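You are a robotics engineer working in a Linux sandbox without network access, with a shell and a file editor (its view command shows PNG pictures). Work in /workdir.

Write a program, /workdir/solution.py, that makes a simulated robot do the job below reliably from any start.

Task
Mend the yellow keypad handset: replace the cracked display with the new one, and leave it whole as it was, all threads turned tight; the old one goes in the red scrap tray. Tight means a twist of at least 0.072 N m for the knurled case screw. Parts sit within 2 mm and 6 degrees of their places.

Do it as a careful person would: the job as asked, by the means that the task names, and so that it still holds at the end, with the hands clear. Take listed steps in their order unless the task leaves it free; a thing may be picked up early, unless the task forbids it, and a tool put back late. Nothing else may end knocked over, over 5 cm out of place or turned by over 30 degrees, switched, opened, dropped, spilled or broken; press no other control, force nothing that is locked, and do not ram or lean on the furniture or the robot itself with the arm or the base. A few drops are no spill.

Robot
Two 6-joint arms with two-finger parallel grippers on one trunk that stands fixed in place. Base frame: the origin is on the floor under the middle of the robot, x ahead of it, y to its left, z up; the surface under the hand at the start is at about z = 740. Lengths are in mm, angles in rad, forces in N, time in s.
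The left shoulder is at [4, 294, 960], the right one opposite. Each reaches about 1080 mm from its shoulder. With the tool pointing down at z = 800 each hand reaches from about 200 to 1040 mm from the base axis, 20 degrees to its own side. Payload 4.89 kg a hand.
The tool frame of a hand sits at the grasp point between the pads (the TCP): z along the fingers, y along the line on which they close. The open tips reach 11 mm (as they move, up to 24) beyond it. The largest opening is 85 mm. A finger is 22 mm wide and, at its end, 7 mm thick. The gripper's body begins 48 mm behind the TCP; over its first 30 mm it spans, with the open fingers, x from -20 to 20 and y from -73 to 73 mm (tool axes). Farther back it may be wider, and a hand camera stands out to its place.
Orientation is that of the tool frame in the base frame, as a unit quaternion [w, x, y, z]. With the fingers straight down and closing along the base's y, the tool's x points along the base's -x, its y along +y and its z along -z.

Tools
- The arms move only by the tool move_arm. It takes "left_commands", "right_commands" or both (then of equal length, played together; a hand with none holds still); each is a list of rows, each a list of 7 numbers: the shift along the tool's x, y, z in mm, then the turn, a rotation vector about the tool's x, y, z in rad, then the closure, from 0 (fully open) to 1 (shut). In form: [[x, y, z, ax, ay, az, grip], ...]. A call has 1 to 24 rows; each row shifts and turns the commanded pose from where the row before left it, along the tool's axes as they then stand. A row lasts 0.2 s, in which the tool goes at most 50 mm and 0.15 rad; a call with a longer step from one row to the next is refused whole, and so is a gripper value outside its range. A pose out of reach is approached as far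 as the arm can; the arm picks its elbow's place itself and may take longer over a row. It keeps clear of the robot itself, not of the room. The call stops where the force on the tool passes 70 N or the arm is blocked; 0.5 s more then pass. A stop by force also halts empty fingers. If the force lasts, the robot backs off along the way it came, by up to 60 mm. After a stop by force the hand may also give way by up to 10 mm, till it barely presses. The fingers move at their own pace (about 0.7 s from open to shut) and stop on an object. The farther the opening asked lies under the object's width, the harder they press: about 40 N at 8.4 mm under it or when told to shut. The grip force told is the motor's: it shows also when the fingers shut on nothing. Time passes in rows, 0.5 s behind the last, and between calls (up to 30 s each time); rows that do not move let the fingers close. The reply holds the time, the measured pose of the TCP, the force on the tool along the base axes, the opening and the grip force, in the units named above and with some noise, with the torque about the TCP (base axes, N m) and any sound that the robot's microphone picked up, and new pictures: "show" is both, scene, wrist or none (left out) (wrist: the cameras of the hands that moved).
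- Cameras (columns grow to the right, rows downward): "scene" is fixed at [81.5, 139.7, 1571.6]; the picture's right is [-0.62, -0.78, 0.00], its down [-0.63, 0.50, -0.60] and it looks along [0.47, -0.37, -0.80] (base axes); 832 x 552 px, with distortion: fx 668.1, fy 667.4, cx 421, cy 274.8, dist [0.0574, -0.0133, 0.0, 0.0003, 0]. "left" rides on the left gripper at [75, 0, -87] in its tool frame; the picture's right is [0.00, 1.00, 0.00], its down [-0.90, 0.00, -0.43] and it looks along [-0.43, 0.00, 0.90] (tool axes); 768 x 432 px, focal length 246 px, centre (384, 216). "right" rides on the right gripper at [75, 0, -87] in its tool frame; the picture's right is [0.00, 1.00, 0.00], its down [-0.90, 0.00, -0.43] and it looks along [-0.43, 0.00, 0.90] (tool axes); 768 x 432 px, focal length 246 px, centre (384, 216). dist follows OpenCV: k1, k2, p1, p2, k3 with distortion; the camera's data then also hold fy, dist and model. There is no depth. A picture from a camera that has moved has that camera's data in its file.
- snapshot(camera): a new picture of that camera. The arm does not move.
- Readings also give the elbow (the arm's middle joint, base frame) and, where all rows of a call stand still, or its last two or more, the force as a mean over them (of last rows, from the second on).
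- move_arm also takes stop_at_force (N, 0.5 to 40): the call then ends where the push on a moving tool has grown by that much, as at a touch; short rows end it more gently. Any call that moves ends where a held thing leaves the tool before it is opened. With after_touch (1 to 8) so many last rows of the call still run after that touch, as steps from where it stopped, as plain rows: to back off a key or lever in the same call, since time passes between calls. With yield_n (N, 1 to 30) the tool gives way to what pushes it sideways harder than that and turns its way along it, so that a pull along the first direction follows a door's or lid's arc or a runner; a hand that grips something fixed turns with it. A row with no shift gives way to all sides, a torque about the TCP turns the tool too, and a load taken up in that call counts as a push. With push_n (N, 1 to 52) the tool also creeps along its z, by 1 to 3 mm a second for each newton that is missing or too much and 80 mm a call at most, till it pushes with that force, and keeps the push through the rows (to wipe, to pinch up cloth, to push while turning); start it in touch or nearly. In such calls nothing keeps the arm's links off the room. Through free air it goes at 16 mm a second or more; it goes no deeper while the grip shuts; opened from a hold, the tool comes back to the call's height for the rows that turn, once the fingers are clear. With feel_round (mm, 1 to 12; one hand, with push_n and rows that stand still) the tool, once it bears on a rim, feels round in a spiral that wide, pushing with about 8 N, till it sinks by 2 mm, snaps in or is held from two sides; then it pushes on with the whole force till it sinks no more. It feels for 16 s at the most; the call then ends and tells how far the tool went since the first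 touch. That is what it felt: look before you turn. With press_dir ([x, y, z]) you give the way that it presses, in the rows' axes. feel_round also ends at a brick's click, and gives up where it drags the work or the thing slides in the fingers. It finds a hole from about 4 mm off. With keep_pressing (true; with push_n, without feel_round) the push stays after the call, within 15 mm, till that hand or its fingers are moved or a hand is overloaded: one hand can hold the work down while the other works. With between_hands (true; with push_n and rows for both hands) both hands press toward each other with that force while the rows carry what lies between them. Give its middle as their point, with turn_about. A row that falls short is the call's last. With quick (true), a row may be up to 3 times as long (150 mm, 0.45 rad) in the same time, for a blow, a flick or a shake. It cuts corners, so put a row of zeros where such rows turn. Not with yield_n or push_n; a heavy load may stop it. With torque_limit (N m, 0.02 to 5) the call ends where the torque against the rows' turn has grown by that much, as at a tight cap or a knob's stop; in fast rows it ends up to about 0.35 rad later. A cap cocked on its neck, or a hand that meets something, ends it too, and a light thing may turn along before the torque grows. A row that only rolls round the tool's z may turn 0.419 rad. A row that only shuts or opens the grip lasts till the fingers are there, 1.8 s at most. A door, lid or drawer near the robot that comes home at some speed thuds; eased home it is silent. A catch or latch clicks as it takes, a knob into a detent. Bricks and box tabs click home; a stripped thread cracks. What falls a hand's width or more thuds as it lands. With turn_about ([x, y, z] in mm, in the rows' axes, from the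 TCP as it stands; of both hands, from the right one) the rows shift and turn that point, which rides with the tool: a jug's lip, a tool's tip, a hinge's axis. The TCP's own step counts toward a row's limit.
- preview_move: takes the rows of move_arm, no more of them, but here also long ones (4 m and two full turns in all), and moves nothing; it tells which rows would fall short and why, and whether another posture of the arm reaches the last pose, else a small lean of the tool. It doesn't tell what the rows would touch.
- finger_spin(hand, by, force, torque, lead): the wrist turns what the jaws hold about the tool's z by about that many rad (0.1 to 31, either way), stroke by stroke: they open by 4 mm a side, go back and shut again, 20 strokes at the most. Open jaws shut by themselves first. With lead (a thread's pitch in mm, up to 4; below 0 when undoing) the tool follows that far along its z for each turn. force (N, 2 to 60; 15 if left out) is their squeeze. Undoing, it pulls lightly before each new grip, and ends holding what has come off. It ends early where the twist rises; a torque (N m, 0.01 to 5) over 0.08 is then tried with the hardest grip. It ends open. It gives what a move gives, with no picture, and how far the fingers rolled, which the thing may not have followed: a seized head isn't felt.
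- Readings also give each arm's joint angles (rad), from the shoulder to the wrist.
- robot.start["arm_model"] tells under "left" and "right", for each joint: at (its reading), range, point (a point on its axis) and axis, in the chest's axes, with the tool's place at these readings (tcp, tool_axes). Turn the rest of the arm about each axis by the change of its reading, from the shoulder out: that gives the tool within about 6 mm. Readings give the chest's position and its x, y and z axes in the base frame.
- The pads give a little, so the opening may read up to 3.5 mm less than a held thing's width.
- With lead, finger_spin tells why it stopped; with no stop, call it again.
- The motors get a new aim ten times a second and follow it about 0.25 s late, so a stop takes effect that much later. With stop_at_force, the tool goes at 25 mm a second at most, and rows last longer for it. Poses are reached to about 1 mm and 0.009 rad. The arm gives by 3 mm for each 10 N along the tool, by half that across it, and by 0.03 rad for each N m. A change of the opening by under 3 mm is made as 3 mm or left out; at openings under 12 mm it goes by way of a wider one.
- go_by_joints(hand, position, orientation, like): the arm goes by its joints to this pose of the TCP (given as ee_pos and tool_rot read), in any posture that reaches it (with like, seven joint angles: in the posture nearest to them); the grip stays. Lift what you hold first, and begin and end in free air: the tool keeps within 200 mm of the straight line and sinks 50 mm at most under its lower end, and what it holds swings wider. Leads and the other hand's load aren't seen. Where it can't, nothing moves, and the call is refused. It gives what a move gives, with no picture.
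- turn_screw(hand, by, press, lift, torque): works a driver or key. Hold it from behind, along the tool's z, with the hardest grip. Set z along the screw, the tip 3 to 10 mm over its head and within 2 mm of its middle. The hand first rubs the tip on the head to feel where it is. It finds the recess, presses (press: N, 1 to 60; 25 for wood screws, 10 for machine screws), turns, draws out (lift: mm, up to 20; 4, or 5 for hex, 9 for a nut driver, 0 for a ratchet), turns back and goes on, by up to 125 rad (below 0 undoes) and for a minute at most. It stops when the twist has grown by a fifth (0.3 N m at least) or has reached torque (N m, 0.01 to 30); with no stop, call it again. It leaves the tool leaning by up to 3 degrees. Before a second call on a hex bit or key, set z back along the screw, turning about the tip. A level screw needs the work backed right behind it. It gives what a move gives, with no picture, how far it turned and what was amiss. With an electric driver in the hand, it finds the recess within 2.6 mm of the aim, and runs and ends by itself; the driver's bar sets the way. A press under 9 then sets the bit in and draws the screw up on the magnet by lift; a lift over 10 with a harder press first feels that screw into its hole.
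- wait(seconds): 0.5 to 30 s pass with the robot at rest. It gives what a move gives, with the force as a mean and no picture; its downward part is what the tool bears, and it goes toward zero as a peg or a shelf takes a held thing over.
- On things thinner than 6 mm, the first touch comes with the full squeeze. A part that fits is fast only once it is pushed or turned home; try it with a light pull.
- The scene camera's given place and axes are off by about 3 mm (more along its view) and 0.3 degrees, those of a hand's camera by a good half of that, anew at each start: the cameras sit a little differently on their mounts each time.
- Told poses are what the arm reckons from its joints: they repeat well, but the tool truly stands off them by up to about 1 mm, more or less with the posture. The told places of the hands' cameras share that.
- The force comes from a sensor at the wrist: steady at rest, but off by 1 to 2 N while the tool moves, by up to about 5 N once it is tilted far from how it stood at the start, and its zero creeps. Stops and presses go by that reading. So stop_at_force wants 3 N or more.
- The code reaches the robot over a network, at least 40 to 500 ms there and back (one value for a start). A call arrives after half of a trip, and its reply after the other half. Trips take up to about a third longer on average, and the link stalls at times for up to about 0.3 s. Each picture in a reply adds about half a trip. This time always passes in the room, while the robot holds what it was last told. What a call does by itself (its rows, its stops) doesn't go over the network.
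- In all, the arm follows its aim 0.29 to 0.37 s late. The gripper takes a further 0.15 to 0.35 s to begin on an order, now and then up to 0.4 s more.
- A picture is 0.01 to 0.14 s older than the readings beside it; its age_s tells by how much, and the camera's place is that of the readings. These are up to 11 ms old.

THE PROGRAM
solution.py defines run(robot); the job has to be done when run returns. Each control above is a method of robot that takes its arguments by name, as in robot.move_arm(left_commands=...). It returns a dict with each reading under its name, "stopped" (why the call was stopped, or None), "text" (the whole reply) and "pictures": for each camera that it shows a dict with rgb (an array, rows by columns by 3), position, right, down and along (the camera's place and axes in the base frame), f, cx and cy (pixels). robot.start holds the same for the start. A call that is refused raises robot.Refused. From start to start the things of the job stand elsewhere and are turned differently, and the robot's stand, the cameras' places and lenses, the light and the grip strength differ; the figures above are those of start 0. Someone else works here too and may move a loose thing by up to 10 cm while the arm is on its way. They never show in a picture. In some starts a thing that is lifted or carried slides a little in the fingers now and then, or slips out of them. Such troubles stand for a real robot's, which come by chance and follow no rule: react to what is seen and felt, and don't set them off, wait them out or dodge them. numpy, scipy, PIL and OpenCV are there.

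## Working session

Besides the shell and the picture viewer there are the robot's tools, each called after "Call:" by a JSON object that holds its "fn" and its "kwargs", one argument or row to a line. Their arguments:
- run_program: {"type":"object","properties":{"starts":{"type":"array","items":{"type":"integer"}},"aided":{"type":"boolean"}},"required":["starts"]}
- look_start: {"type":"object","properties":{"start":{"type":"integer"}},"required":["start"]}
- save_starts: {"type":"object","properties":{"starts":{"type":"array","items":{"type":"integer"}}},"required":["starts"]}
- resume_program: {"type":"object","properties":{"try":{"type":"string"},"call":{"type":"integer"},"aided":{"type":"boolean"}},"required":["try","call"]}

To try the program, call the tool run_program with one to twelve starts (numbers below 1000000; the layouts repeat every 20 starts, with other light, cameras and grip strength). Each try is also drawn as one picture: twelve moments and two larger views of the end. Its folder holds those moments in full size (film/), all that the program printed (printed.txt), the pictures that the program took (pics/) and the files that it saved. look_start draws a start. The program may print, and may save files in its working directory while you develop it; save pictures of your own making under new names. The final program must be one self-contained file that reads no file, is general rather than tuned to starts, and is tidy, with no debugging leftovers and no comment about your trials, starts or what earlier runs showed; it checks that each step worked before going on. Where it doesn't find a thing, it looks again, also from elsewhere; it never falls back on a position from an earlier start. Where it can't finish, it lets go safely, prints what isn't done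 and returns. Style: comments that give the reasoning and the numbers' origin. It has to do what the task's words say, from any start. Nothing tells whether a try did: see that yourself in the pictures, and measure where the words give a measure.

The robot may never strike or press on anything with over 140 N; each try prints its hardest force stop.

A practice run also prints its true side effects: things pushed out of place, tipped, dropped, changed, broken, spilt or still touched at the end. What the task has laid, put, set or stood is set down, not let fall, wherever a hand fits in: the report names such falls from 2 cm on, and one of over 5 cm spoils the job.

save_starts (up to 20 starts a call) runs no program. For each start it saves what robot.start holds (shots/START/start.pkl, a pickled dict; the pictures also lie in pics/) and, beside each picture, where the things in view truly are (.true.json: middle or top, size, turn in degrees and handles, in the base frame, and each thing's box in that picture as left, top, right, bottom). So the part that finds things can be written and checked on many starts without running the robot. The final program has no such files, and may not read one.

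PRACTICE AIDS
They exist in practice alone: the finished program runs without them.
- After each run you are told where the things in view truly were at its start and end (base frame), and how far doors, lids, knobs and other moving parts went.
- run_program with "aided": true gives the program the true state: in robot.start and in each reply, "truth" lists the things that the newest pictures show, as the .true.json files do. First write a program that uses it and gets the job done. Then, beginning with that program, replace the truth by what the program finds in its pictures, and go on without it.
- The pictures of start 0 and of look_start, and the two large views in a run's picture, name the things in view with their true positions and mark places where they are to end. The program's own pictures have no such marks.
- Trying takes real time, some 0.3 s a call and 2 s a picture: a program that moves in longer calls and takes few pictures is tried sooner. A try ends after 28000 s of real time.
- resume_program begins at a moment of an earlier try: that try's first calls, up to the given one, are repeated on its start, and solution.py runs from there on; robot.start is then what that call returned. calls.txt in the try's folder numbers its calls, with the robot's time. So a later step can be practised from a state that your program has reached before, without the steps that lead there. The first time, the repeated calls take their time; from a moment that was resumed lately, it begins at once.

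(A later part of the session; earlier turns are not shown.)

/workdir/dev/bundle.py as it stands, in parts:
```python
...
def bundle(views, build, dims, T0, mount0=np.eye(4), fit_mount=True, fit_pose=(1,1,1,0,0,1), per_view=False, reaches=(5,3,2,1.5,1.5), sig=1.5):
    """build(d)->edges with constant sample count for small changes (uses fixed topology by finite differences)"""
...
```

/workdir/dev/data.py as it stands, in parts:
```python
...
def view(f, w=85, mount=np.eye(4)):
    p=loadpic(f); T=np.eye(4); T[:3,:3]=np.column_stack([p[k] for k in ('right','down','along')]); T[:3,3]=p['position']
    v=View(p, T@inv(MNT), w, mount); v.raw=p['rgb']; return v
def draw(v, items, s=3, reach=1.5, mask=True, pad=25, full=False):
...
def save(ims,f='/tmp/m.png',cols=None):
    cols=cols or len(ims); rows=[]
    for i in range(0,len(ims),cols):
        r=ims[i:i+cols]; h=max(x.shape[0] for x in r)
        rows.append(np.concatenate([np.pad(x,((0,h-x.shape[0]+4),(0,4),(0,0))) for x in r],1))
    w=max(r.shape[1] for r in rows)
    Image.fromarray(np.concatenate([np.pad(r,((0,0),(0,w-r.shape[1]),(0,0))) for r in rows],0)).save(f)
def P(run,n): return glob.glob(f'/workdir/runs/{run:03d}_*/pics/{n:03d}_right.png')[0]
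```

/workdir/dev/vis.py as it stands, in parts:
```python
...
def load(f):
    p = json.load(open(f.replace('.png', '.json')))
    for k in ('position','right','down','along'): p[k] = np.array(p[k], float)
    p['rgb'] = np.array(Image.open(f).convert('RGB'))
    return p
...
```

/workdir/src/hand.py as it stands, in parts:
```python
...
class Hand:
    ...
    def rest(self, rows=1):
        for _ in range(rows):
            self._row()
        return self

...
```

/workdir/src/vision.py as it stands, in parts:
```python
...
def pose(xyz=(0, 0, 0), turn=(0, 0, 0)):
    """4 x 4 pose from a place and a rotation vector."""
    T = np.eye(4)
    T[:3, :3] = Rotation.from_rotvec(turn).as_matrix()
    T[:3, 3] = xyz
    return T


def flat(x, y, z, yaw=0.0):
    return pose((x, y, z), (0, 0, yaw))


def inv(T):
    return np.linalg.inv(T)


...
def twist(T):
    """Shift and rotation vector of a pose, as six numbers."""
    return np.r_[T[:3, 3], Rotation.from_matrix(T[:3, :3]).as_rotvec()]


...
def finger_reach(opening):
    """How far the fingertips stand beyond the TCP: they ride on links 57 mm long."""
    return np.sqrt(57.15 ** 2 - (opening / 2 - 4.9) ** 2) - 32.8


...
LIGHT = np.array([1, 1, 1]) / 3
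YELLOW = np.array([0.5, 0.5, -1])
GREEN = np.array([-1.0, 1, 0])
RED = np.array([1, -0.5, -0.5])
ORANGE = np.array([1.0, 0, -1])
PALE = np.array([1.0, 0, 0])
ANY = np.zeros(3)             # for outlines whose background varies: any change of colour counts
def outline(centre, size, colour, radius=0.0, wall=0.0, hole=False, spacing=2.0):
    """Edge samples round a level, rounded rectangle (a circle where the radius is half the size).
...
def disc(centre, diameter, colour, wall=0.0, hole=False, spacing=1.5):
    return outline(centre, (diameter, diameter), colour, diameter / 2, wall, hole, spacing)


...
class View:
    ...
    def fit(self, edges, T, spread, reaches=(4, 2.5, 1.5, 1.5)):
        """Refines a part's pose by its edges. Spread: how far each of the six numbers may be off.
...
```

```bash
cd /workdir/dev; cat > b1.py <<'E'
from bundle import *
import models as M
H=flat(735,-260,762)
vs=[view(P(9,n)) for n in (6,9,13)]
def cover(d): return np.vstack([outline((0,0,11.5),(d['L'],d['W']),YELLOW,d['r'],wall=11.5,spacing=3),outline((d['u1'],0,11.5),(d['a1'],d['b1']),YELLOW,hole=True,spacing=3),outline((d['u2'],0,11.5),(d['a2'],d['b2']),YELLOW,hole=True,spacing=3)])
D=dict(L=136.1,W=58.1,r=7.3,u1=21,a1=39.8,b1=37.8,u2=-28,a2=40.5,b2=39.3)
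Mo,TT,e=bundle(vs,cover,D,H,fit_pose=(1,1,0,0,0,1))
np.save('mount9.npy',Mo)
def cradle(d): return np.vstack([outline((0,0,d['z']),(d['L'],d['W']),-ORANGE,d['r'],spacing=4)]+[disc((x*d['x'],y*d['y'],d['zd']),d['D'],PALE,spacing=2) for x in (-1,1) for y in (-1,1)])
bundle(vs,cradle,dict(z=-13.9,L=172,W=94,r=6.3,x=79,y=40,zd=-12.9,D=6.1),H,Mo,False,(1,1,0,0,0,1))
# retainer
vs=[view(P(9,n),w,Mo) for n,w in ((98,60),(102,50),(169,60),(112,60),(152,60))]
B=flat(774,-132,752,np.radians(-4))
def ret(d): return np.vstack([outline((0,0,d['z']),(d['L'],d['W']),ANY,2,spacing=3),outline((d['u'],0,d['z']),(d['a'],d['b']),ANY,hole=True,spacing=3)])
bundle(vs,ret,dict(z=5,L=106.6,W=50.2,u=21,a=39.8,b=37.8),[H,H,H,B,B],Mo,False,(1,1,0,0,0,1),True,reaches=(3,2,1.5,1.5))
def keys(d): return np.vstack([outline((x*d['p']+d['u'],y*d['q'],d['z']),(d['a'],d['b']),LIGHT,spacing=4) for x in (-2,-1,0,1) for y in (-1,0,1)]+[outline((2*d['p']+d['u'],y*d['q'],d['z']),(d['a'],d['b']),c,spacing=2) for y,c in ((-1,RED),(1,GREEN))])
K=flat(-28,0,5)
bundle(vs,keys,dict(z=7.2,p=8,q=12.9,u=0,a=6.4,b=11.1),[H@K,H@K,H@K,B@K,B@K],Mo,False,(1,1,0,0,0,1),True,reaches=(3,2,1.5,1.5))
def ear(d): return np.vstack([outline((0,0,d['z']),(d['a'],d['b']),RED,1,wall=4,spacing=1.5),outline((0,0,d['z']),(d['c'],d['d']),RED,hole=True,spacing=1.5)])
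K=flat(47,0,5)
bundle(vs,ear,dict(z=4,a=8.2,b=22,c=4,d=16.2),[H@K,H@K,H@K,B@K,B@K],Mo,False,(1,1,0,0,0,1),True,reaches=(3,2,1.5,1.5))
vs=[view(P(9,n),w,Mo) for n,w in ((114,54),(112,60),(149,54),(117,44),(137,44))]
def shell(d): return np.vstack([outline((0,0,d['z']),(d['L'],d['W']),ORANGE,7.3,wall=10,spacing=4)]+[disc((x*d['x'],0,d['zb']),d[s],c,hole=h,spacing=1.2) for x in (-1,1) for s,c,h in (('D',YELLOW,False),('d',LIGHT,True))]+[outline((d['u'],0,d['zg']),(d['a'],d['b']),GREEN,2,spacing=3)])
bundle(vs,shell,dict(z=0,L=136,W=58,x=61,zb=9.9,D=10.3,d=3.9,u=0,zg=0,a=102.3,b=46.3),H,Mo,False,(1,1,0,0,0,1),reaches=(3,2,1.5,1.5))
def disp(d): return np.vstack([outline((0,0,4),(d['L'],d['W']),ANY,spacing=3),outline((d['u'],0,4),(d['a'],d['b']),ORANGE,spacing=0.8)])
vs=[view(P(9,n),w,Mo) for n,w in ((129,54),(133,44),(127,54))]
bundle(vs,disp,dict(L=45.8,W=43.8,u=-21.5,a=2.7,b=18.1),[flat(600,-132,752,np.radians(-4))]*2+[flat(774,-440,744)],Mo,False,(1,1,0,0,0,1),True,reaches=(4,3,2,1.5,1.5))
E
python b1.py
```

```text
med |miss| 0.142 n 618 mount [ 0.898  0.807  0.508  0.001  0.    -0.   ]
  pose [ 734.392 -260.513  762.       0.       0.      -0.001]
   {'L': 136.15, 'W': 58.14, 'r': 7.37, 'u1': 21.01, 'a1': 39.6, 'b1': 37.74, 'u2': -28.08, 'a2': 40.39, 'b2': 39.17}
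med |miss| 0.113 n 376 mount [ 0.898  0.807  0.508  0.001  0.    -0.   ]
  pose [ 734.391 -260.497  762.       0.       0.      -0.001]
   {'z': -13.82, 'L': 171.8, 'W': 93.86, 'r': 6.35, 'x': 79.02, 'y': 40.04, 'zd': -12.86, 'D': 6.05}
med |miss| 0.129 n 588 mount [ 0.898  0.807  0.508  0.001  0.    -0.   ]
  pose [ 734.566 -260.775  762.      -0.       0.       0.007]
  pose [ 734.972 -260.34   762.      -0.      -0.       0.004]
  pose [ 734.666 -258.751  762.      -0.       0.       0.009]
  pose [ 773.656 -132.736  752.       0.       0.      -0.065]
  pose [ 773.701 -133.211  752.      -0.      -0.      -0.066]
   {'z': 5.54, 'L': 106.42, 'W': 50.23, 'u': 20.96, 'a': 39.78, 'b': 37.63}
med |miss| 0.158 n 607 mount [ 0.898  0.807  0.508  0.001  0.    -0.   ]
  pose [ 706.676 -261.125  767.      -0.       0.       0.009]
  pose [ 707.007 -260.55   767.      -0.      -0.       0.007]
  pose [ 707. -260.  767.    0.    0.    0.]
  pose [ 745.747 -131.103  757.      -0.       0.      -0.063]
  pose [ 745.78  -131.445  757.      -0.       0.      -0.064]
   {'z': 7.29, 'p': 8.02, 'q': 13.0, 'u': -0.07, 'a': 6.2, 'b': 10.93}
med |miss| 0.128 n 234 mount [ 0.898  0.807  0.508  0.001  0.    -0.   ]
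  pose [ 781.935 -260.605  767.       0.       0.      -0.001]
  pose [ 782.537 -260.134  767.      -0.       0.       0.003]
  pose [ 782. -260.  767.    0.    0.    0.]
  pose [ 820.948 -135.884  757.       0.      -0.      -0.07 ]
  pose [ 821.304 -136.137  757.      -0.      -0.      -0.067]
   {'z': 4.05, 'a': 8.74, 'b': 22.16, 'c': 2.83, 'd': 14.99}
med |miss| 0.227 n 995 mount [ 0.898  0.807  0.508  0.001  0.    -0.   ]
  pose [ 734.395 -260.483  762.      -0.       0.       0.002]
   {'z': 0.3, 'L': 135.66, 'W': 58.05, 'x': 60.74, 'zb': 10.19, 'D': 10.17, 'd': 3.95, 'u': 0.05, 'zg': 0.51, 'a': 101.81, 'b': 46.0}
med |miss| 0.108 n 286 mount [ 0.898  0.807  0.508  0.001  0.    -0.   ]
  pose [ 599.316 -133.044  752.      -0.       0.      -0.067]
  pose [ 599.174 -132.251  752.       0.      -0.      -0.07 ]
  pose [ 773.824 -440.847  744.      -0.       0.       0.007]
   {'L': 45.83, 'W': 43.72, 'u': -21.58, 'a': 2.7, 'b': 18.1}
```

```bash
cd /workdir; cut -c1-260 runs/008_start0/printed.txt | head -30; sed -n 1,5p runs/009_start1/calls.txt | cut -c1-300; grep -h -o "stop=stopped.*" runs/00[3-7]*/printed.txt | sort | uniq -c | sort -rn | head; ls runs/009_start1
```

```text
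over t=197.9 p=[ 529.5 -210.2  804.2] c=[ 529.8 -210.1  804.6] rot=[ 0.002 -0.002 -0.002] F=[ 0.6  0.1 -0.3] T=[0.   0.08 0.01] w=54.3 ff=0.2  
over t=199.0 p=[ 530.1 -210.1  795.2] c=[ 530.  -210.   795.1] rot=[ 0.002 -0.002  0.   ] F=[ 0.3 -0.2 -0.1] T=[0.03 0.03 0.01] w=54.3 ff=0.0  
touch t=201.6 p=[ 530.  -210.   781.9] c=[ 530.  -210.   781.9] rot=[ 0.002 -0.002  0.   ] F=[ 0.1 -0.3  0.6] T=[0.03 0.03 0.03] w=54.3 ff=0.0 stopped in row 9 (right hand): the force on the tool changed by as much as was asked; the  
     display retainer [535.0, -210.0, 765.0] y-90.0 t0 [762.0, 769.0]; keypad [507.0, -210.0, 771.0] y-90.0 t0 [767.0, 774.0]; earpiece capsule [582.0, -209.0, 769.0] y-90.0 t0 [767.0, 771.0]; cracked display [555.0, -210.0, 764.0] y-90.0 t0 [762.0, 766.0]; ha
grip t=204.0 p=[ 530.2 -209.6  784.3] c=[ 530.  -210.   783.7] rot=[ 0.    -0.002  0.   ] F=[-0.21  0.7   0.62] T=[-0.06  0.02  0.02] w=50.1 ff=24.0  
lift t=205.6 p=[ 530.2 -209.6  785.1] c=[ 530.  -210.   785.7] rot=[ 0.002 -0.002  0.   ] F=[ 0.05  0.34 -0.85] T=[-0.01  0.04  0.01] w=50.1 ff=23.4  
     display retainer [535.0, -210.0, 766.0] y-90.0 t0 [763.0, 770.0]; keypad [507.0, -210.0, 772.0] y-90.0 t0 [768.0, 775.0]; earpiece capsule [582.0, -209.0, 770.0] y-90.0 t0 [768.0, 772.0]; cracked display [555.0, -210.0, 764.0] y-90.0 t0 [762.0, 766.0]; ha
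lift t=207.5 p=[ 530.3 -209.5  787.9] c=[ 530.  -210.   788.7] rot=[ 0.002 -0.002  0.   ] F=[ 0.1  -0.19 -0.6 ] T=[0.02 0.05 0.  ] w=50.1 ff=23.3  
     display retainer [535.0, -210.0, 769.0] y-90.0 t0 [766.0, 772.0]; keypad [507.0, -210.0, 775.0] y-90.0 t0 [771.0, 778.0]; earpiece capsule [582.0, -209.0, 773.0] y-90.0 t0 [771.0, 775.0]; cracked display [555.0, -210.0, 764.0] y-90.0 t0 [762.0, 766.0]; ha
     display retainer [535.0, -210.0, 785.0] y-90.0 t0 [781.0, 788.0]; keypad [507.0, -210.0, 790.0] y-90.0 t0 [787.0, 794.0]; earpiece capsule [582.0, -209.0, 789.0] y-90.0 t0 [787.0, 791.0]; cracked display [555.0, -210.0, 764.0] y-90.0 t0 [762.0, 766.0]; ha
     display retainer [600.0, -41.0, 784.0] y-87.0 t0 [781.0, 788.0]; keypad [572.0, -42.0, 790.0] y-87.0 t0 [786.0, 794.0]; earpiece capsule [647.0, -38.0, 789.0] y-87.0 t0 [786.0, 791.0]; cracked display [555.0, -210.0, 764.0] y-90.0 t0 [762.0, 766.0]; hands
retainer down t=215.6 p=[595.2 -41.2 773.6] c=[595.5 -41.1 773.6] rot=[-0.002 -0.002  0.05 ] F=[-0.2  0.   0.7] T=[-0.01 -0.02  0.02] w=50.1 ff=23.1 stopped in row 4 (right hand): the force on the tool changed by as much as was asked; the  
     display retainer [600.0, -41.0, 755.0] y-87.0 t0 [752.0, 759.0]; keypad [572.0, -43.0, 761.0] y-87.0 t0 [757.0, 764.0]; earpiece capsule [647.0, -38.0, 759.0] y-87.0 t0 [757.0, 761.0]; cracked display [555.0, -210.0, 764.0] y-90.0 t0 [762.0, 766.0]; hands
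     display retainer [600.0, -41.0, 755.0] y-87.0 t0 [752.0, 758.0]; keypad [572.0, -43.0, 761.0] y-87.0 t0 [757.0, 764.0]; earpiece capsule [647.0, -38.0, 759.0] y-87.0 t0 [757.0, 761.0]; cracked display [555.0, -210.0, 764.0] y-90.0 t0 [762.0, 766.0]; hands
view t=220.4 p=[ 565.1 -210.1  779.3] c=[ 565.2 -210.1  779.2] rot=[ 0.     0.441 -0.002] F=[0.3 0.4 0. ] T=[-0.08  0.    0.05] w=85.1 ff=0.2  
     display retainer [600.0, -41.0, 755.0] y-87.0 t0 [752.0, 758.0]; keypad [572.0, -43.0, 761.0] y-87.0 t0 [757.0, 764.0]; earpiece capsule [647.0, -38.0, 759.0] y-87.0 t0 [757.0, 761.0]; cracked display [555.0, -210.0, 764.0] y-90.0 t0 [762.0, 766.0]; hands
view t=222.4 p=[ 555.4 -210.8  788.2] c=[ 555.2 -210.4  788.1] rot=[ 0.004  0.002 -0.002] F=[ 0.7  0.1 -0.6] T=[-0.01  0.07  0.  ] w=85.1 ff=0.0  
     display retainer [600.0, -41.0, 755.0] y-87.0 t0 [752.0, 758.0]; keypad [572.0, -43.0, 761.0] y-87.0 t0 [757.0, 764.0]; cracked display [555.0, -210.0, 764.0] y-90.0 t0 [762.0, 766.0]; handset body [535.0, -210.0, 762.0] y-90.0 t0 [752.0, 772.0]
view t=226.1 p=[ 555.4 -210.1  787.9] c=[ 555.2 -210.   787.9] rot=[0.002 0.004 1.572] F=[ 0.5  0.2 -0.7] T=[-0.02  0.05  0.02] w=85.1 ff=0.0  
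     display retainer [600.0, -41.0, 755.0] y-87.0 t0 [752.0, 758.0]; keypad [572.0, -43.0, 761.0] y-87.0 t0 [757.0, 764.0]; cracked display [555.0, -210.0, 764.0] y-90.0 t0 [762.0, 766.0]; handset body [535.0, -210.0, 762.0] y-90.0 t0 [752.0, 772.0]
touch t=232.6 p=[ 555.3 -209.5  783.8] c=[ 555.  -209.9  783.8] rot=[0.    0.    0.002] F=[0.4 0.7 0.8] T=[ 0.05 -0.01  0.02] w=50.4 ff=0.7 stopped in row 6 (right hand): the force on the tool changed by as much as was asked; the  
     display retainer [600.0, -41.0, 755.0] y-87.0 t0 [752.0, 758.0]; keypad [572.0, -43.0, 761.0] y-87.0 t0 [757.0, 764.0]; earpiece capsule [647.0, -38.0, 759.0] y-87.0 t0 [757.0, 761.0]; cracked display [555.0, -210.0, 764.0] y-90.0 t1 [762.0, 766.0]; hands
grip t=235.1 p=[ 555.3 -209.6  785.5] c=[ 555.  -209.9  785.3] rot=[0.    0.    0.002] F=[ 0.1  -0.27  0.8 ] T=[-0.04  0.04  0.01] w=44.0 ff=31.3  
lift t=236.7 p=[ 555.3 -209.6  786.7] c=[ 555.  -209.9  787.3] rot=[0.    0.    0.002] F=[ 0.2  -0.18 -0.45] T=[ 0.01 -0.03  0.01] w=44.0 ff=31.0  
     display retainer [600.0, -41.0, 755.0] y-87.0 t0 [752.0, 758.0]; keypad [572.0, -43.0, 761.0] y-87.0 t0 [757.0, 764.0]; earpiece capsule [647.0, -38.0, 759.0] y-87.0 t0 [757.0, 761.0]; cracked display [555.0, -210.0, 765.0] y-90.0 t0 [763.0, 767.0]; hands
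lift t=238.4 p=[ 555.2 -209.8  788.6] c=[ 555.  -209.9  789.3] rot=[0.    0.    0.002] F=[-0.13  0.09 -0.41] T=[ 0.03 -0.07  0.  ] w=44.0 ff=31.6  
     display retainer [600.0, -41.0, 755.0] y-87.0 t0 [752.0, 758.0]; keypad [572.0, -43.0, 761.0] y-87.0 t0 [757.0, 764.0]; earpiece capsule [647.0, -38.0, 759.0] y-87.0 t0 [757.0, 761.0]; cracked display [555.0, -210.0, 767.0] y-90.0 t0 [765.0, 769.0]; hands
lift t=240.1 p=[ 555.1 -209.6  791.4] c=[ 555.  -209.9  791.3] rot=[0.    0.    0.002] F=[-0.02 -0.24 -0.87] T=[0.01 0.   0.  ] w=44.0 ff=31.1  
     display retainer [600.0, -41.0, 755.0] y-87.0 t0 [752.0, 758.0]; keypad [572.0, -43.0, 761.0] y-87.0 t0 [757.0, 764.0]; earpiece capsule [647.0, -38.0, 759.0] y-87.0 t0 [757.0, 761.0]; cracked display [555.0, -210.0, 770.0] y-90.0 t0 [768.0, 772.0]; hands
     display retainer [600.0, -41.0, 755.0] y-87.0 t0 [752.0, 758.0]; keypad [572.0, -43.0, 761.0] y-87.0 t0 [757.0, 764.0]; earpiece capsule [647.0, -38.0, 759.0] y-87.0 t0 [757.0, 761.0]; cracked display [554.0, -210.0, 784.0] y-90.0 t0 [781.0, 786.0]; hands
1 2.5 s move_arm
2 5.4 s move_arm
3 5.5 s snapshot
4 7.2 s move_arm
5 7.3 s snapshot
      5 stop=stopped in row 8 (right hand): the force on the tool changed by as much as was asked; the commanded pose now lies on the row's line, as far along as the tool got
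      3 stop=stopped in row 6 (right hand): the force on the tool changed by as much as was asked; the commanded pose now lies on the row's line, as far along as the tool got ["stopped in row 6 (right hand): the force on the tool changed by as much as was asked; the commanded pose now lies on the row's line, as far along as the tool got"]
      2 stop=stopped in row 7 (right hand): the force on the tool changed by as much as was asked; the commanded pose now lies on the row's line, as far along as the tool got
      1 stop=stopped in row 9 (right hand): the force on the tool changed by as much as was asked; the commanded pose now lies on the row's line, as far along as the tool got
      1 stop=stopped in row 6 (right hand): the force on the tool changed by as much as was asked; the commanded pose now lies on the row's line, as far along as the tool got
      1 stop=stopped in row 5 (right hand): the force on the tool changed by as much as was asked; the commanded pose now lies on the row's line, as far along as the tool got
      1 stop=stopped in row 2 (right hand): the held thing left the tool; the commanded pose is now the measured one ['stopped in row 2 (right hand): the held thing left the tool; the commanded pose is now the measured one']
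calls.txt
film
film.png
pics
printed.txt
solution.py
```

```bash
cd /workdir; for r in 4 5 6; do echo == $r; cut -c1-240 runs/00${r}_start0/printed.txt | head -24; done; cat dev/e5.py dev/e6.py
```

```text
== 4
go 4.9 [ 534.6 -209.1  850.4] [0.    0.002 0.002] [0.157, 0.291, 0.0, 2.054, 2.346, 1.571, 0.157] [0.1 0.4 0.1]
zero 6.2 [ 534.7 -209.2  850.4] [0. 0. 0.] [0.157, 0.291, 0.0, 2.056, 2.347, 1.571, 0.157] [ 0.  -0.1  0. ]
zero 7.6 [ 534.7 -209.2  850.4] [0. 0. 0.] [0.157, 0.291, 0.0, 2.056, 2.347, 1.571, 0.157] [-0.1  0.4  0. ]
ax0 0.2 8.7 [ 534.7 -209.2  850.4] [0. 0. 0.] [0.157, 0.291, 0.0, 2.056, 2.347, 1.571, 0.157] [0.3 0.  0. ]
ax0 0.2 9.8 [ 534.7 -209.2  850.4] [0. 0. 0.] [0.157, 0.291, 0.0, 2.056, 2.347, 1.571, 0.157] [0.  0.1 0. ]
ax0 0.2 11.0 [ 534.7 -209.2  850.4] [0. 0. 0.] [0.157, 0.291, 0.0, 2.056, 2.347, 1.571, 0.157] [ 0.3  0.3 -0.2]
ax0 0.2 12.1 [ 534.7 -209.2  850.4] [0. 0. 0.] [0.157, 0.291, 0.0, 2.056, 2.347, 1.571, 0.157] [0.  0.1 0. ]
ax0 0.2 13.2 [ 534.7 -209.2  850.4] [0. 0. 0.] [0.157, 0.291, 0.0, 2.056, 2.347, 1.571, 0.157] [0.4 0.  0. ]
ax0 0.2 14.4 [ 534.2 -209.8  850.4] [0. 0. 0.] [0.155, 0.29, 0.0, 2.058, 2.347, 1.571, 0.155] [0.1 0.2 0. ]
ax0 -0.2 15.5 [ 534.2 -209.8  850.4] [0. 0. 0.] [0.155, 0.29, 0.0, 2.058, 2.347, 1.571, 0.155] [0.5 0.1 0.1]
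ax0 -0.2 16.7 [ 534.2 -209.8  850.4] [0. 0. 0.] [0.155, 0.29, 0.0, 2.058, 2.347, 1.571, 0.155] [0.4 0.  0.1]
ax0 -0.2 17.8 [ 534.7 -209.1  850.6] [0. 0. 0.] [0.157, 0.291, 0.0, 2.056, 2.347, 1.571, 0.157] [ 0.3  0.5 -0.1]
ax0 -0.2 18.9 [ 534.7 -209.1  850.6] [0. 0. 0.] [0.157, 0.291, 0.0, 2.056, 2.347, 1.571, 0.157] [0.1 0.1 0.1]
ax0 -0.2 20.1 [ 534.7 -209.1  850.6] [0. 0. 0.] [0.157, 0.291, 0.0, 2.056, 2.347, 1.571, 0.157] [0.1 0.4 0.2]
ax0 -0.2 21.3 [ 534.7 -209.1  850.6] [0. 0. 0.] [0.157, 0.291, 0.0, 2.056, 2.347, 1.571, 0.157] [-0.3  0.2  0.2]
ax1 0.2 22.4 [ 534.7 -209.1  850.6] [0. 0. 0.] [0.157, 0.291, 0.0, 2.056, 2.347, 1.571, 0.157] [0.2 0.5 0.2]
ax1 0.2 23.5 [ 534.7 -209.1  850.6] [0. 0. 0.] [0.157, 0.291, 0.0, 2.056, 2.347, 1.571, 0.157] [-0.1  0.   0.3]
ax1 0.2 24.7 [ 534.7 -209.1  850.6] [0. 0. 0.] [0.157, 0.291, 0.0, 2.056, 2.347, 1.571, 0.157] [0.4 0.1 0.1]
ax1 0.2 25.8 [ 535.3 -208.2  850.2] [0. 0. 0.] [0.159, 0.293, 0.0, 2.053, 2.346, 1.571, 0.157] [0.2 0.2 0.1]
ax1 0.2 26.9 [ 535.3 -208.3  850.3] [0. 0. 0.] [0.159, 0.293, 0.0, 2.053, 2.346, 1.571, 0.157] [0.1 0.  0. ]
ax1 0.2 28.1 [ 535.3 -208.3  850.3] [0. 0. 0.] [0.159, 0.293, 0.0, 2.053, 2.346, 1.571, 0.157] [ 0.1  0.2 -0.1]
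ax1 -0.2 29.2 [ 535.3 -208.3  850.2] [0. 0. 0.] [0.159, 0.293, 0.0, 2.053, 2.346, 1.571, 0.157] [0.  0.2 0.3]
ax1 -0.2 30.4 [ 535.3 -208.3  850.2] [0. 0. 0.] [0.159, 0.293, 0.0, 2.053, 2.346, 1.571, 0.157] [0.5 0.  0.1]
ax1 -0.2 31.5 [ 535.3 -208.3  850.3] [0. 0. 0.] [0.159, 0.293, 0.0, 2.053, 2.346, 1.571, 0.157] [0.4 0.5 0.1]
== 5
at screw t=9.0 p=[ 473.5 -209.6  800.5] c=[ 474.  -210.   799.8] rot=[0. 0. 0.] F=[0.8 0.7 0.2] T=[-0.1   0.11  0.02] w=26.3 ff=0.0 stop=None []
     knurled case screw [474.0, -210.0, 774.0] [14.0, 14.0, 13.0] -90.0 0 [768.0, 781.0]
     knurled case screw [596.0, -210.0, 774.0] [14.0, 14.0, 13.0] -90.0 0 [768.0, 781.0]
     screw block [435.0, -360.0, 746.0] [76.0, 34.0, 12.0] -90.0 0 [740.0, 752.0]
spin t=33.7 p=[ 473.8 -209.7  801.3] c=[ 473.8 -209.7  801.3] rot=[-0.004 -0.002 -0.004] F=[ 0.2   0.26 -0.16] T=[-0.03  0.04  0.  ] w=19.9 ff=0.1 stop=None ['fingers rolled: -3.142', 'strokes: 3']
     knurled case screw [474.0, -210.0, 775.0] [14.0, 14.0, 13.0] 90.0 0 [768.0, 781.0]
     knurled case screw [596.0, -210.0, 774.0] [14.0, 14.0, 13.0] -90.0 0 [768.0, 781.0]
spin t=57.6 p=[ 473.4 -209.9  802.8] c=[ 473.4 -209.9  802.8] rot=[-0.004  0.004  0.004] F=[ 0.12  0.29 -0.33] T=[0.   0.07 0.01] w=19.9 ff=0.2 stop=None ['fingers rolled: -3.142', 'strokes: 3']
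     knurled case screw [474.0, -210.0, 775.0] [14.0, 14.0, 13.0] -90.0 0 [768.0, 781.0]
     knurled case screw [596.0, -210.0, 774.0] [14.0, 14.0, 13.0] -90.0 0 [768.0, 781.0]
spin t=86.3 p=[ 473.5 -209.5  803.2] c=[ 473.5 -209.5  803.2] rot=[-0.004  0.004  0.002] F=[ 0.18  0.25 -0.1 ] T=[-0.05  0.01  0.01] w=19.9 ff=0.0 stop=None ['fingers rolled: -3.142', 'strokes: 3']
     knurled case screw [474.0, -210.0, 775.0] [14.0, 14.0, 13.0] 89.0 0 [769.0, 782.0]
     knurled case screw [596.0, -210.0, 774.0] [14.0, 14.0, 13.0] -90.0 0 [768.0, 781.0]
spin t=88.1 p=[ 473.2 -209.6  805.5] c=[ 473.2 -209.6  805.5] rot=[-0.004  0.004  0.002] F=[-0.5   0.13  4.75] T=[-0.01 -0.02  0.  ] w=0.0 ff=32.4 stop=the grip shut on nothing ['fingers rolled: 0.0', 'strokes: 0', 'stopped: the grip shut o
     knurled case screw [474.0, -210.0, 775.0] [14.0, 14.0, 13.0] 89.0 0 [769.0, 782.0]
     knurled case screw [596.0, -210.0, 774.0] [14.0, 14.0, 13.0] -90.0 0 [768.0, 781.0]
time_s: 88.1
left_ee_pos: [458.1, 251.2, 1056.5]
left_tool_rot: [0.0, 0.0, 1.0, 0.0]
left_force: [-0.6, -0.2, -0.2]
left_mean force: [-0.17, 0.11, -0.53]
left_ft_torque: [0.03, -0.07, 0.0]
left_width: 85.1
left_finger_force: 0.1
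== 6
at screw t=11.3 p=[ 473.9 -209.7  800.2] c=[ 474.  -210.   799.3] rot=[-0.003  0.003 -2.597] F=[0.5 0.  0.1] T=[-0.01  0.07  0.01] w=24.4 ff=0.0 stop=None []
     knurled case screw [474.0, -210.0, 774.0] [14.0, 14.0, 13.0] -90.0 0 [768.0, 781.0]
     knurled case screw [596.0, -210.0, 774.0] [14.0, 14.0, 13.0] -90.0 0 [768.0, 781.0]
grip t=14.0 p=[ 474.  -209.7  800.3] c=[ 474.  -210.   799.3] rot=[-0.003  0.003 -2.597] F=[0.54 0.04 0.06] T=[0.03 0.09 0.02] w=13.7 ff=40.2 stop=None []
  roll t=15.5 p=[ 474.1 -209.9  800.4] c=[ 474.  -210.   799.3] rot=[-0.002  0.    -1.301] F=[-0.1  0.  -0.1] T=[-0.01 -0.04  0.03] w=13.7 ff=40.0 stop=None []
  roll t=17.1 p=[ 474.1 -209.8  800.6] c=[ 474.  -210.   799.3] rot=[-0.002 -0.002  0.004] F=[0.5 0.5 3.3] T=[-0.08  0.11  0.  ] w=13.7 ff=39.7 stop=None []
  roll t=18.6 p=[ 474.  -209.8  800.7] c=[ 474.  -210.   799.3] rot=[ 0.    -0.002  1.303] F=[ 0.  -0.2  3.8] T=[0.   0.04 0.  ] w=13.7 ff=39.7 stop=None []
  roll t=20.1 p=[ 473.9 -209.8  801.2] c=[ 474.  -210.   799.3] rot=[ 0.003 -0.003  2.603] F=[ 0.1 -0.2  2.7] T=[-0.04  0.03  0.  ] w=13.7 ff=40.2 stop=None []
 pull t=21.7 p=[ 473.9 -209.9  802.1] c=[ 474.  -210.   801.8] rot=[0.003 0.    2.599] F=[ 0.77  0.13 -1.89] T=[-0.03  0.1   0.01] w=13.7 ff=39.8 stop=None []
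     knurled case screw [474.0, -210.0, 776.0] [14.0, 14.0, 13.0] -153.0 0 [769.0, 782.0]
     knurled case screw [596.0, -210.0, 774.0] [14.0, 14.0, 13.0] -90.0 0 [768.0, 781.0]
up t=25.4 p=[ 473.6 -209.8  831.2] c=[ 474.  -210.   831.2] rot=[0.004 0.002 0.004] F=[ 0.9  0.4 -0.6] T=[-0.06  0.11 -0.01] w=0.0 ff=29.5 stop=stopped in row 2 (right hand): the held thing left the tool; the commanded pose is now the measu
     knurled case screw [467.0, -210.0, 781.0] [14.0, 14.0, 13.0] 59.0 3 [774.0, 788.0]
     knurled case screw [589.0, -210.0, 775.0] [14.0, 14.0, 13.0] -90.0 3 [768.0, 781.0]
in block t=32.2 p=[ 435.2 -379.8  776.3] c=[ 435.  -380.   776.3] rot=[0.004 0.002 0.004] F=[ 0.7 -0.3  0.1] T=[0.05 0.09 0.01] w=0.0 ff=29.3 stop=None []
     knurled case screw [467.0, -210.0, 781.0] [14.0, 14.0, 13.0] 59.0 3 [774.0, 788.0]
     knurled case screw [589.0, -210.0, 775.0] [14.0, 14.0, 13.0] -90.0 3 [768.0, 781.0]
     knurled case screw [467.0, -210.0, 781.0] [14.0, 14.0, 13.0] 59.0 3 [774.0, 788.0]
     knurled case screw [589.0, -210.0, 775.0] [14.0, 14.0, 13.0] -90.0 3 [768.0, 781.0]
at screw t=43.0 p=[ 595.2 -209.3  799.9] c=[ 596.  -210.   799.3] rot=[-0.     0.005 -2.597] F=[ 0.4 -0.1 -0.3] T=[0.01 0.05 0.01] w=24.1 ff=0.0 stop=None []
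     knurled case screw [467.0, -210.0, 781.0] [14.0, 14.0, 13.0] 59.0 3 [774.0, 788.0]
     knurled case screw [589.0, -210.0, 775.0] [14.0, 14.0, 13.0] -90.0 3 [768.0, 781.0]
grip t=45.8 p=[ 594.9 -208.3  800.1] c=[ 596.  -210.   799.3] rot=[-0.     0.008 -2.599] F=[-0.4   2.88  0.82] T=[ 0.1   0.06 -0.01] w=13.7 ff=39.5 stop=None []
  roll t=47.4 p=[ 593.6 -206.9  800.4] c=[ 596.  -210.   799.3] rot=[ 0.004  0.011 -1.299] F=[-6.1  7.6  3.3] T=[ 0.14  0.3  -0.04] w=13.7 ff=39.4 stop=None []
def roll(A, yaw, dz=0, step=0.4, **kw):
    y0 = A.yaw
    n = int(np.ceil(abs(yaw - y0) / step))
    rows = [[0, 0, 0, 0, 0, -(yaw - y0) / n, A.grip]] * n
    r = A.send(rows, **kw); A.yaw = yaw
    return r
def run(robot):
    L, A = Arm(robot, 'left'), Arm(robot, 'right')
    L.go(L.p + [-100, 200, 0]); 
    for sx, hy in ((474, -380), (596, -340)):
        A.go([sx, -210, 850], down()); A.jaws(24); A.yaw = 0
        z0 = 775.0 + tip(14)
        roll(A, -2.6)
        A.goz(z0, step=10); A.st('at screw'); A.show('case screw')
        for i in range(10):
            A.jaws(0); A.take(robot.wait(seconds=0.5)); A.st('grip')
            for k in range(1, 5):
                roll(A, -2.6 + 1.3 * k); A.st('  roll')
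            z = A.cp[2]
            A.goz(z + 2.5, still=3); A.st(' pull'); A.show('case screw')
            if A.F[2] > -2.5: break
            A.goz(z + 0.4); A.jaws(24); roll(A, -2.6)
        roll(A, 0)
        A.goz(830); A.st('up'); A.show('case screw')
        A.go([435, hy, 830]); A.snap()
        A.goz(752 + 9 + tip(14)); A.snap()
        A.goz(752 + tip(14), step=1, stop_at_force=4); A.st('in block'); A.show('case screw')
        A.jaws(24); A.goz(850); A.show('case screw')
def run(robot):
    L, A = Arm(robot, 'left'), Arm(robot, 'right')
    L.go(L.p + [-100, 200, 0]); 
    first = 2
    for sx, hy in ((474, -380), (596, -340)):
        A.grip = 1 - 22/85
        A.go([sx, -210, 830], down())
        A.send(rollrows(A, -2.6))
        z0 = 774.6 + tip(14)
        A.goz(z0, step=15); A.st('at screw')
        for i in range(12):
            A.send(griprow(A, 0) + rollrows(A, 5.2) + griprow(A, 0)*2); A.st('stroke %d' % i)
            z = A.cp[2]
            if i >= first:
                A.goz(z + 4, step=2, still=3); A.st(' pull'); A.show('case screw', 'cover')
                c = thing(A, 'yellow front cover')
                if c['foot_top_z'][1] < 774 and c['tilt'] == 0:
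                    first = i; break
                A.goz(z, step=2, still=0)
            A.send(griprow(A, 22) + rollrows(A, -5.2, 0.4 if i % 2 else 0.4))
        else:
            return
        A.goz(A.cp[2] + 10, step=5); A.st('up'); A.show('case screw', 'cover')
        A.send(rollrows(A, -2.6))
        A.go([435, hy, 815]); A.snap()
        A.goz(752 + 9 + tip(14), still=0)
        A.goz(752 + tip(14), step=2, stop_at_force=4); A.st('in block'); A.show('case screw')
        A.jaws(24); A.goz(830); A.show('case screw')
    A.grip = 1 - 70/85
    A.go([535, -210, 820]); A.show('cover', 'keypad', 'ear', 'body')
    A.goz(765 + tip(58), step=15); A.st('at cover')
    A.jaws(52); A.st('grip')
    z = A.cp[2]
    for d in (2, 4, 7):
        A.goz(z + d, step=2, still=3); A.st('lift'); A.show('cover', 'keypad', 'ear', 'body')
    b = thing(A, 'handset body') or thing(A, 'cracked display')
    if thing(A, 'cracked display')['centre'][2] > 765: 
        A.goz(z, step=2); A.jaws(70); A.goz(830); return
    A.goz(z + 25, step=5); A.show()
    A.go([*board(54, 50), z + 25], down(np.radians(3)), step=25); A.snap()
    A.goz(z - 4, step=8, still=0)
    A.goz(z - 16, step=2, stop_at_force=4); A.st('cover down')
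    A.jaws(70); A.goz(830); A.show('cover')
    A.grip = 0
    for c, R in [([535, -210, 900], down(0, 0.444)), ([535-75, -210, 885], down(0, 0)), ([535, -210-75, 885], down(np.pi/2, 0))]:
        A.go(np.array(c) - R @ np.array([75, 0, -87.]), R); A.st('view'); A.show()
```

```bash
cd /workdir; cat > src/models.py <<'E'
from vision import *

# --------------------------------------------------------------------------- the things of the job
# Sizes are in mm, measured in close-up pictures. A part's frame has its origin in the middle of its
# underside, and x runs from the keypad's end of the handset to the earpiece's end. The handset's own
# frame lies in the top face of its black body, where display, retainer and cover all rest.

BENCH = 740.0                 # from the robot's description; a touch on the handset refines it
BODY_TOP = 22.0               # above the bench
COVER_TOP = 11.5
SCREW_X = (-61.0, 61.0)

CRADLE_EDGES = np.vstack([outline((0, 0, -13.9), (171.9, 93.9), -ORANGE, 6.3, spacing=4)]
                         + [disc((x, y, -12.9), 6, PALE, spacing=2) for x in (-79, 79) for y in (-40, 40)])
COVER_EDGES = np.vstack([outline((0, 0, COVER_TOP), (136.1, 58.1), YELLOW, 7.4, wall=COVER_TOP, spacing=3),
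                         outline((21, 0, COVER_TOP), (39.7, 37.7), YELLOW, hole=True, spacing=3),
                         outline((-28, 0, COVER_TOP), (40.4, 39.2), YELLOW, hole=True, spacing=3)])
BOSS_EDGES = np.vstack([disc((x, 0, 10), size, colour, hole=hole, spacing=1.2) for x in SCREW_X
                        for size, colour, hole in ((10.2, YELLOW, False), (3.9, LIGHT, True))])
SHELL_EDGES = np.vstack([outline((0, 0, 0), (136, 58.1), ORANGE, 7.4, wall=10, spacing=4), BOSS_EDGES])
BODY_EDGES = np.vstack([SHELL_EDGES, outline((0, 0, 0.2), (102, 46.1), GREEN, 2, spacing=3)])
RETAINER_EDGES = np.vstack([outline((0, 0, 5.2), (106.5, 50.2), ANY, 2, spacing=3),
                            outline((21, 0, 5.2), (39.8, 37.7), ANY, hole=True, spacing=3)])
KEYPAD_EDGES = np.vstack([outline((x, y, 7.2), (6.2, 10.9), LIGHT, spacing=4)
                          for x in (-16, -8, 0, 8) for y in (-13, 0, 13)]
                         + [outline((16, y, 7.2), (6.2, 10.9), colour, spacing=2)
                            for y, colour in ((-13, RED), (13, GREEN))])
EARPIECE_EDGES = np.vstack([outline((0, 0, 4), (8.6, 22.1), RED, 1, wall=4, spacing=1.5),
                            outline((0, 0, 4), (3, 15.2), RED, hole=True, spacing=1.5)])
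TAB_EDGES = outline((-21.6, 0, 4), (2.7, 18.1), ORANGE, spacing=0.8)
DISPLAY_EDGES = np.vstack([outline((0, 0, 4), (45.8, 43.8), ANY, spacing=3), TAB_EDGES])
SCREW_EDGES = disc((0, 0, 7), 14, ANY, wall=7, spacing=0.7)
BLOCK_EDGES = np.vstack([outline((0, 0, 12), (34.2, 76.1), -YELLOW, 3.5, spacing=3)]
                        + [disc((0, y, 12), 4.5, LIGHT, hole=True, spacing=1) for y in (-20, 20)])
TRAY_EDGES = outline((0, 0, 22), (106, 126), RED, 10, wall=22, spacing=5)
BOARD_EDGES = np.vstack([outline((0, 0, 5), (290.3, 200.3), GREEN, 9, spacing=8),
                         outline((54.5, 49.5, 19), (111.5, 30.2), LIGHT, spacing=5),
                         outline((74, -49.5, 12), (96.3, 32.5), LIGHT, spacing=5),
                         outline((-100, 49.5, 12), (28, 28), LIGHT, spacing=5),
                         outline((-30, -50, 12), (8, 18), LIGHT, spacing=5)])
E
cd dev; cat > b2.py <<'E'
from data import *
from models import *
np.set_printoptions(suppress=True,precision=2,linewidth=200)
Mo=np.load('mount0.npy'); print(twist(Mo))
FLIP=np.diag([-1.0,1,-1,1])
ims=[]
for n in (36,43,45,49,52,81,84,87):
    v=view(P(7,n),13.5,Mo)
    hand=v.tool@FLIP
    held=pose((0,0,-finger_reach(14)+1.0))
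    T,q=v.fit(SCREW_EDGES,hand@held,(1.5,0.2,0.8,1e-4,1e-4,1e-4),(4,3,2,1.5))
    print(n,twist(inv(hand)@T),q)
    ims.append(draw(v,[(SCREW_EDGES,T)],s=5,pad=22))
save(ims,cols=4)
E
python b2.py
```

```text
[-1.91 -1.2  -2.62 -0.    0.01 -0.  ]
36 [  0.3   -0.01 -23.26   0.     0.     0.  ] 0.48
43 [  0.39   0.01 -23.2   -0.    -0.     0.  ] 0.52
45 [  0.95  -0.01 -23.25   0.     0.    -0.  ] 0.52
49 [  0.32   0.01 -23.31  -0.     0.     0.  ] 0.76
52 [  0.71  -0.01 -23.34   0.     0.    -0.  ] 0.84
81 [  1.35   0.01 -23.04  -0.     0.    -0.  ] 0.64
84 [  1.64  -0.01 -23.16   0.     0.     0.  ] 0.9583333333333334
87 [  1.11   0.01 -23.03  -0.     0.     0.  ] 0.72
```

View /tmp/m.png

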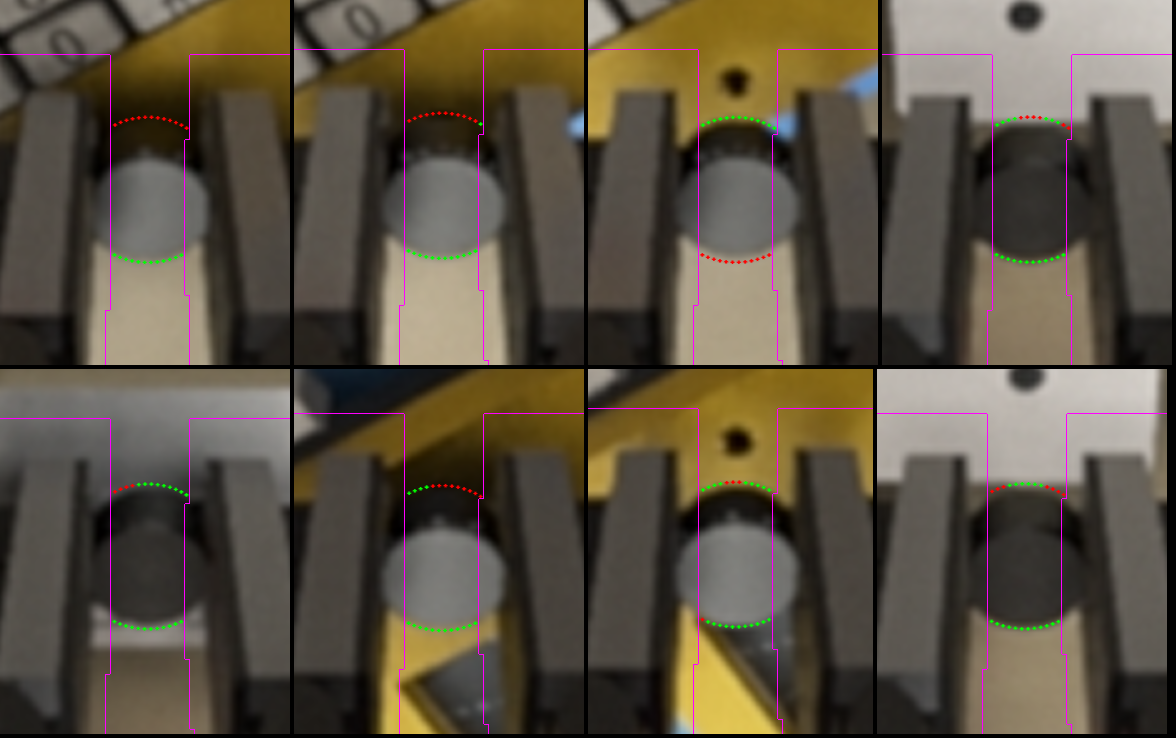

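```bash
cd /workdir/dev; cat > b3.py <<'E'
from bundle import *
from models import *
Mo=np.load('mount9.npy')
vs=[view(P(9,n),w,Mo) for n,w in ((4,85),(6,85),(121,44),(127,54),(13,85))]
T=flat(774.4,-440.5,740)
def tray(d): return outline((0,0,d['z']),(d['L'],d['W']),RED,d['r'],spacing=5)
M,TT,e=bundle(vs,tray,dict(z=22,L=106,W=126,r=10),T,Mo,False,(1,1,0,0,0,1),reaches=(10,8,5,3,2,1.5),sig=4)
ims=[draw(v,[(e,TT[0])],s=2) for v in vs]
vs=[view(P(9,n),w,Mo) for n,w in ((4,85),(6,85),(9,85),(129,54),(96,70),(112,60),(152,60))]
def board(d): return np.vstack([outline((0,0,5),(d['L'],d['W']),GREEN,d['r'],spacing=8),
  outline((d['x1'],d['y1'],19),(d['a1'],d['b1']),LIGHT,spacing=5),outline((d['x2'],d['y2'],12),(d['a2'],d['b2']),LIGHT,spacing=5),
  outline((d['x3'],d['y3'],12),(d['a3'],d['b3']),LIGHT,spacing=5),outline((d['x4'],d['y4'],12),(d['a4'],d['b4']),LIGHT,spacing=5)])
B=flat(774,-132,740,np.radians(-4))@inv(flat(74,-49.5,0))
M,TT,e=bundle(vs,board,dict(L=290.3,W=200.3,r=9,x1=54.5,y1=49.5,a1=111.5,b1=30.2,x2=74,y2=-49.5,a2=96.3,b2=32.5,x3=-100,y3=49.5,a3=28,b3=28,x4=-30,y4=-50,a4=8,b4=18),B,Mo,False,(1,1,0,0,0,1),reaches=(4,3,2,1.5))
for v in vs: print(v.fit(e,TT[0],(2,2,.5,.002,.002,.02))[1])
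ims+=[draw(vs[0],[(e,TT[0])],s=2)]
save(ims,cols=3)
E
python b3.py
```

```text
med |miss| 0.249 n 306 mount [ 0.898  0.807  0.508  0.001  0.    -0.   ]
  pose [ 773.256 -440.383  740.      -0.      -0.      -0.002]
   {'z': 22.22, 'L': 111.93, 'W': 129.83, 'r': 13.31}
med |miss| 0.194 n 843 mount [ 0.898  0.807  0.508  0.001  0.    -0.   ]
  pose [703.332 -79.966 740.     -0.     -0.     -0.069]
   {'L': 290.1, 'W': 200.02, 'r': 9.02, 'x1': 55.09, 'y1': 50.13, 'a1': 111.67, 'b1': 29.95, 'x2': 74.85, 'y2': -46.64, 'a2': 94.93, 'b2': 32.67, 'x3': -99.92, 'y3': 49.92, 'a3': 27.75, 'b3': 27.94, 'x4': -30.17, 'y4': -49.82, 'a4': 7.9, 'b4': 17.75}
0.8404669260700389
0.9565217391304348
0.6309523809523809
0.7520661157024794
0.6607142857142857
0.6257309941520468
0.46835443037974683
```

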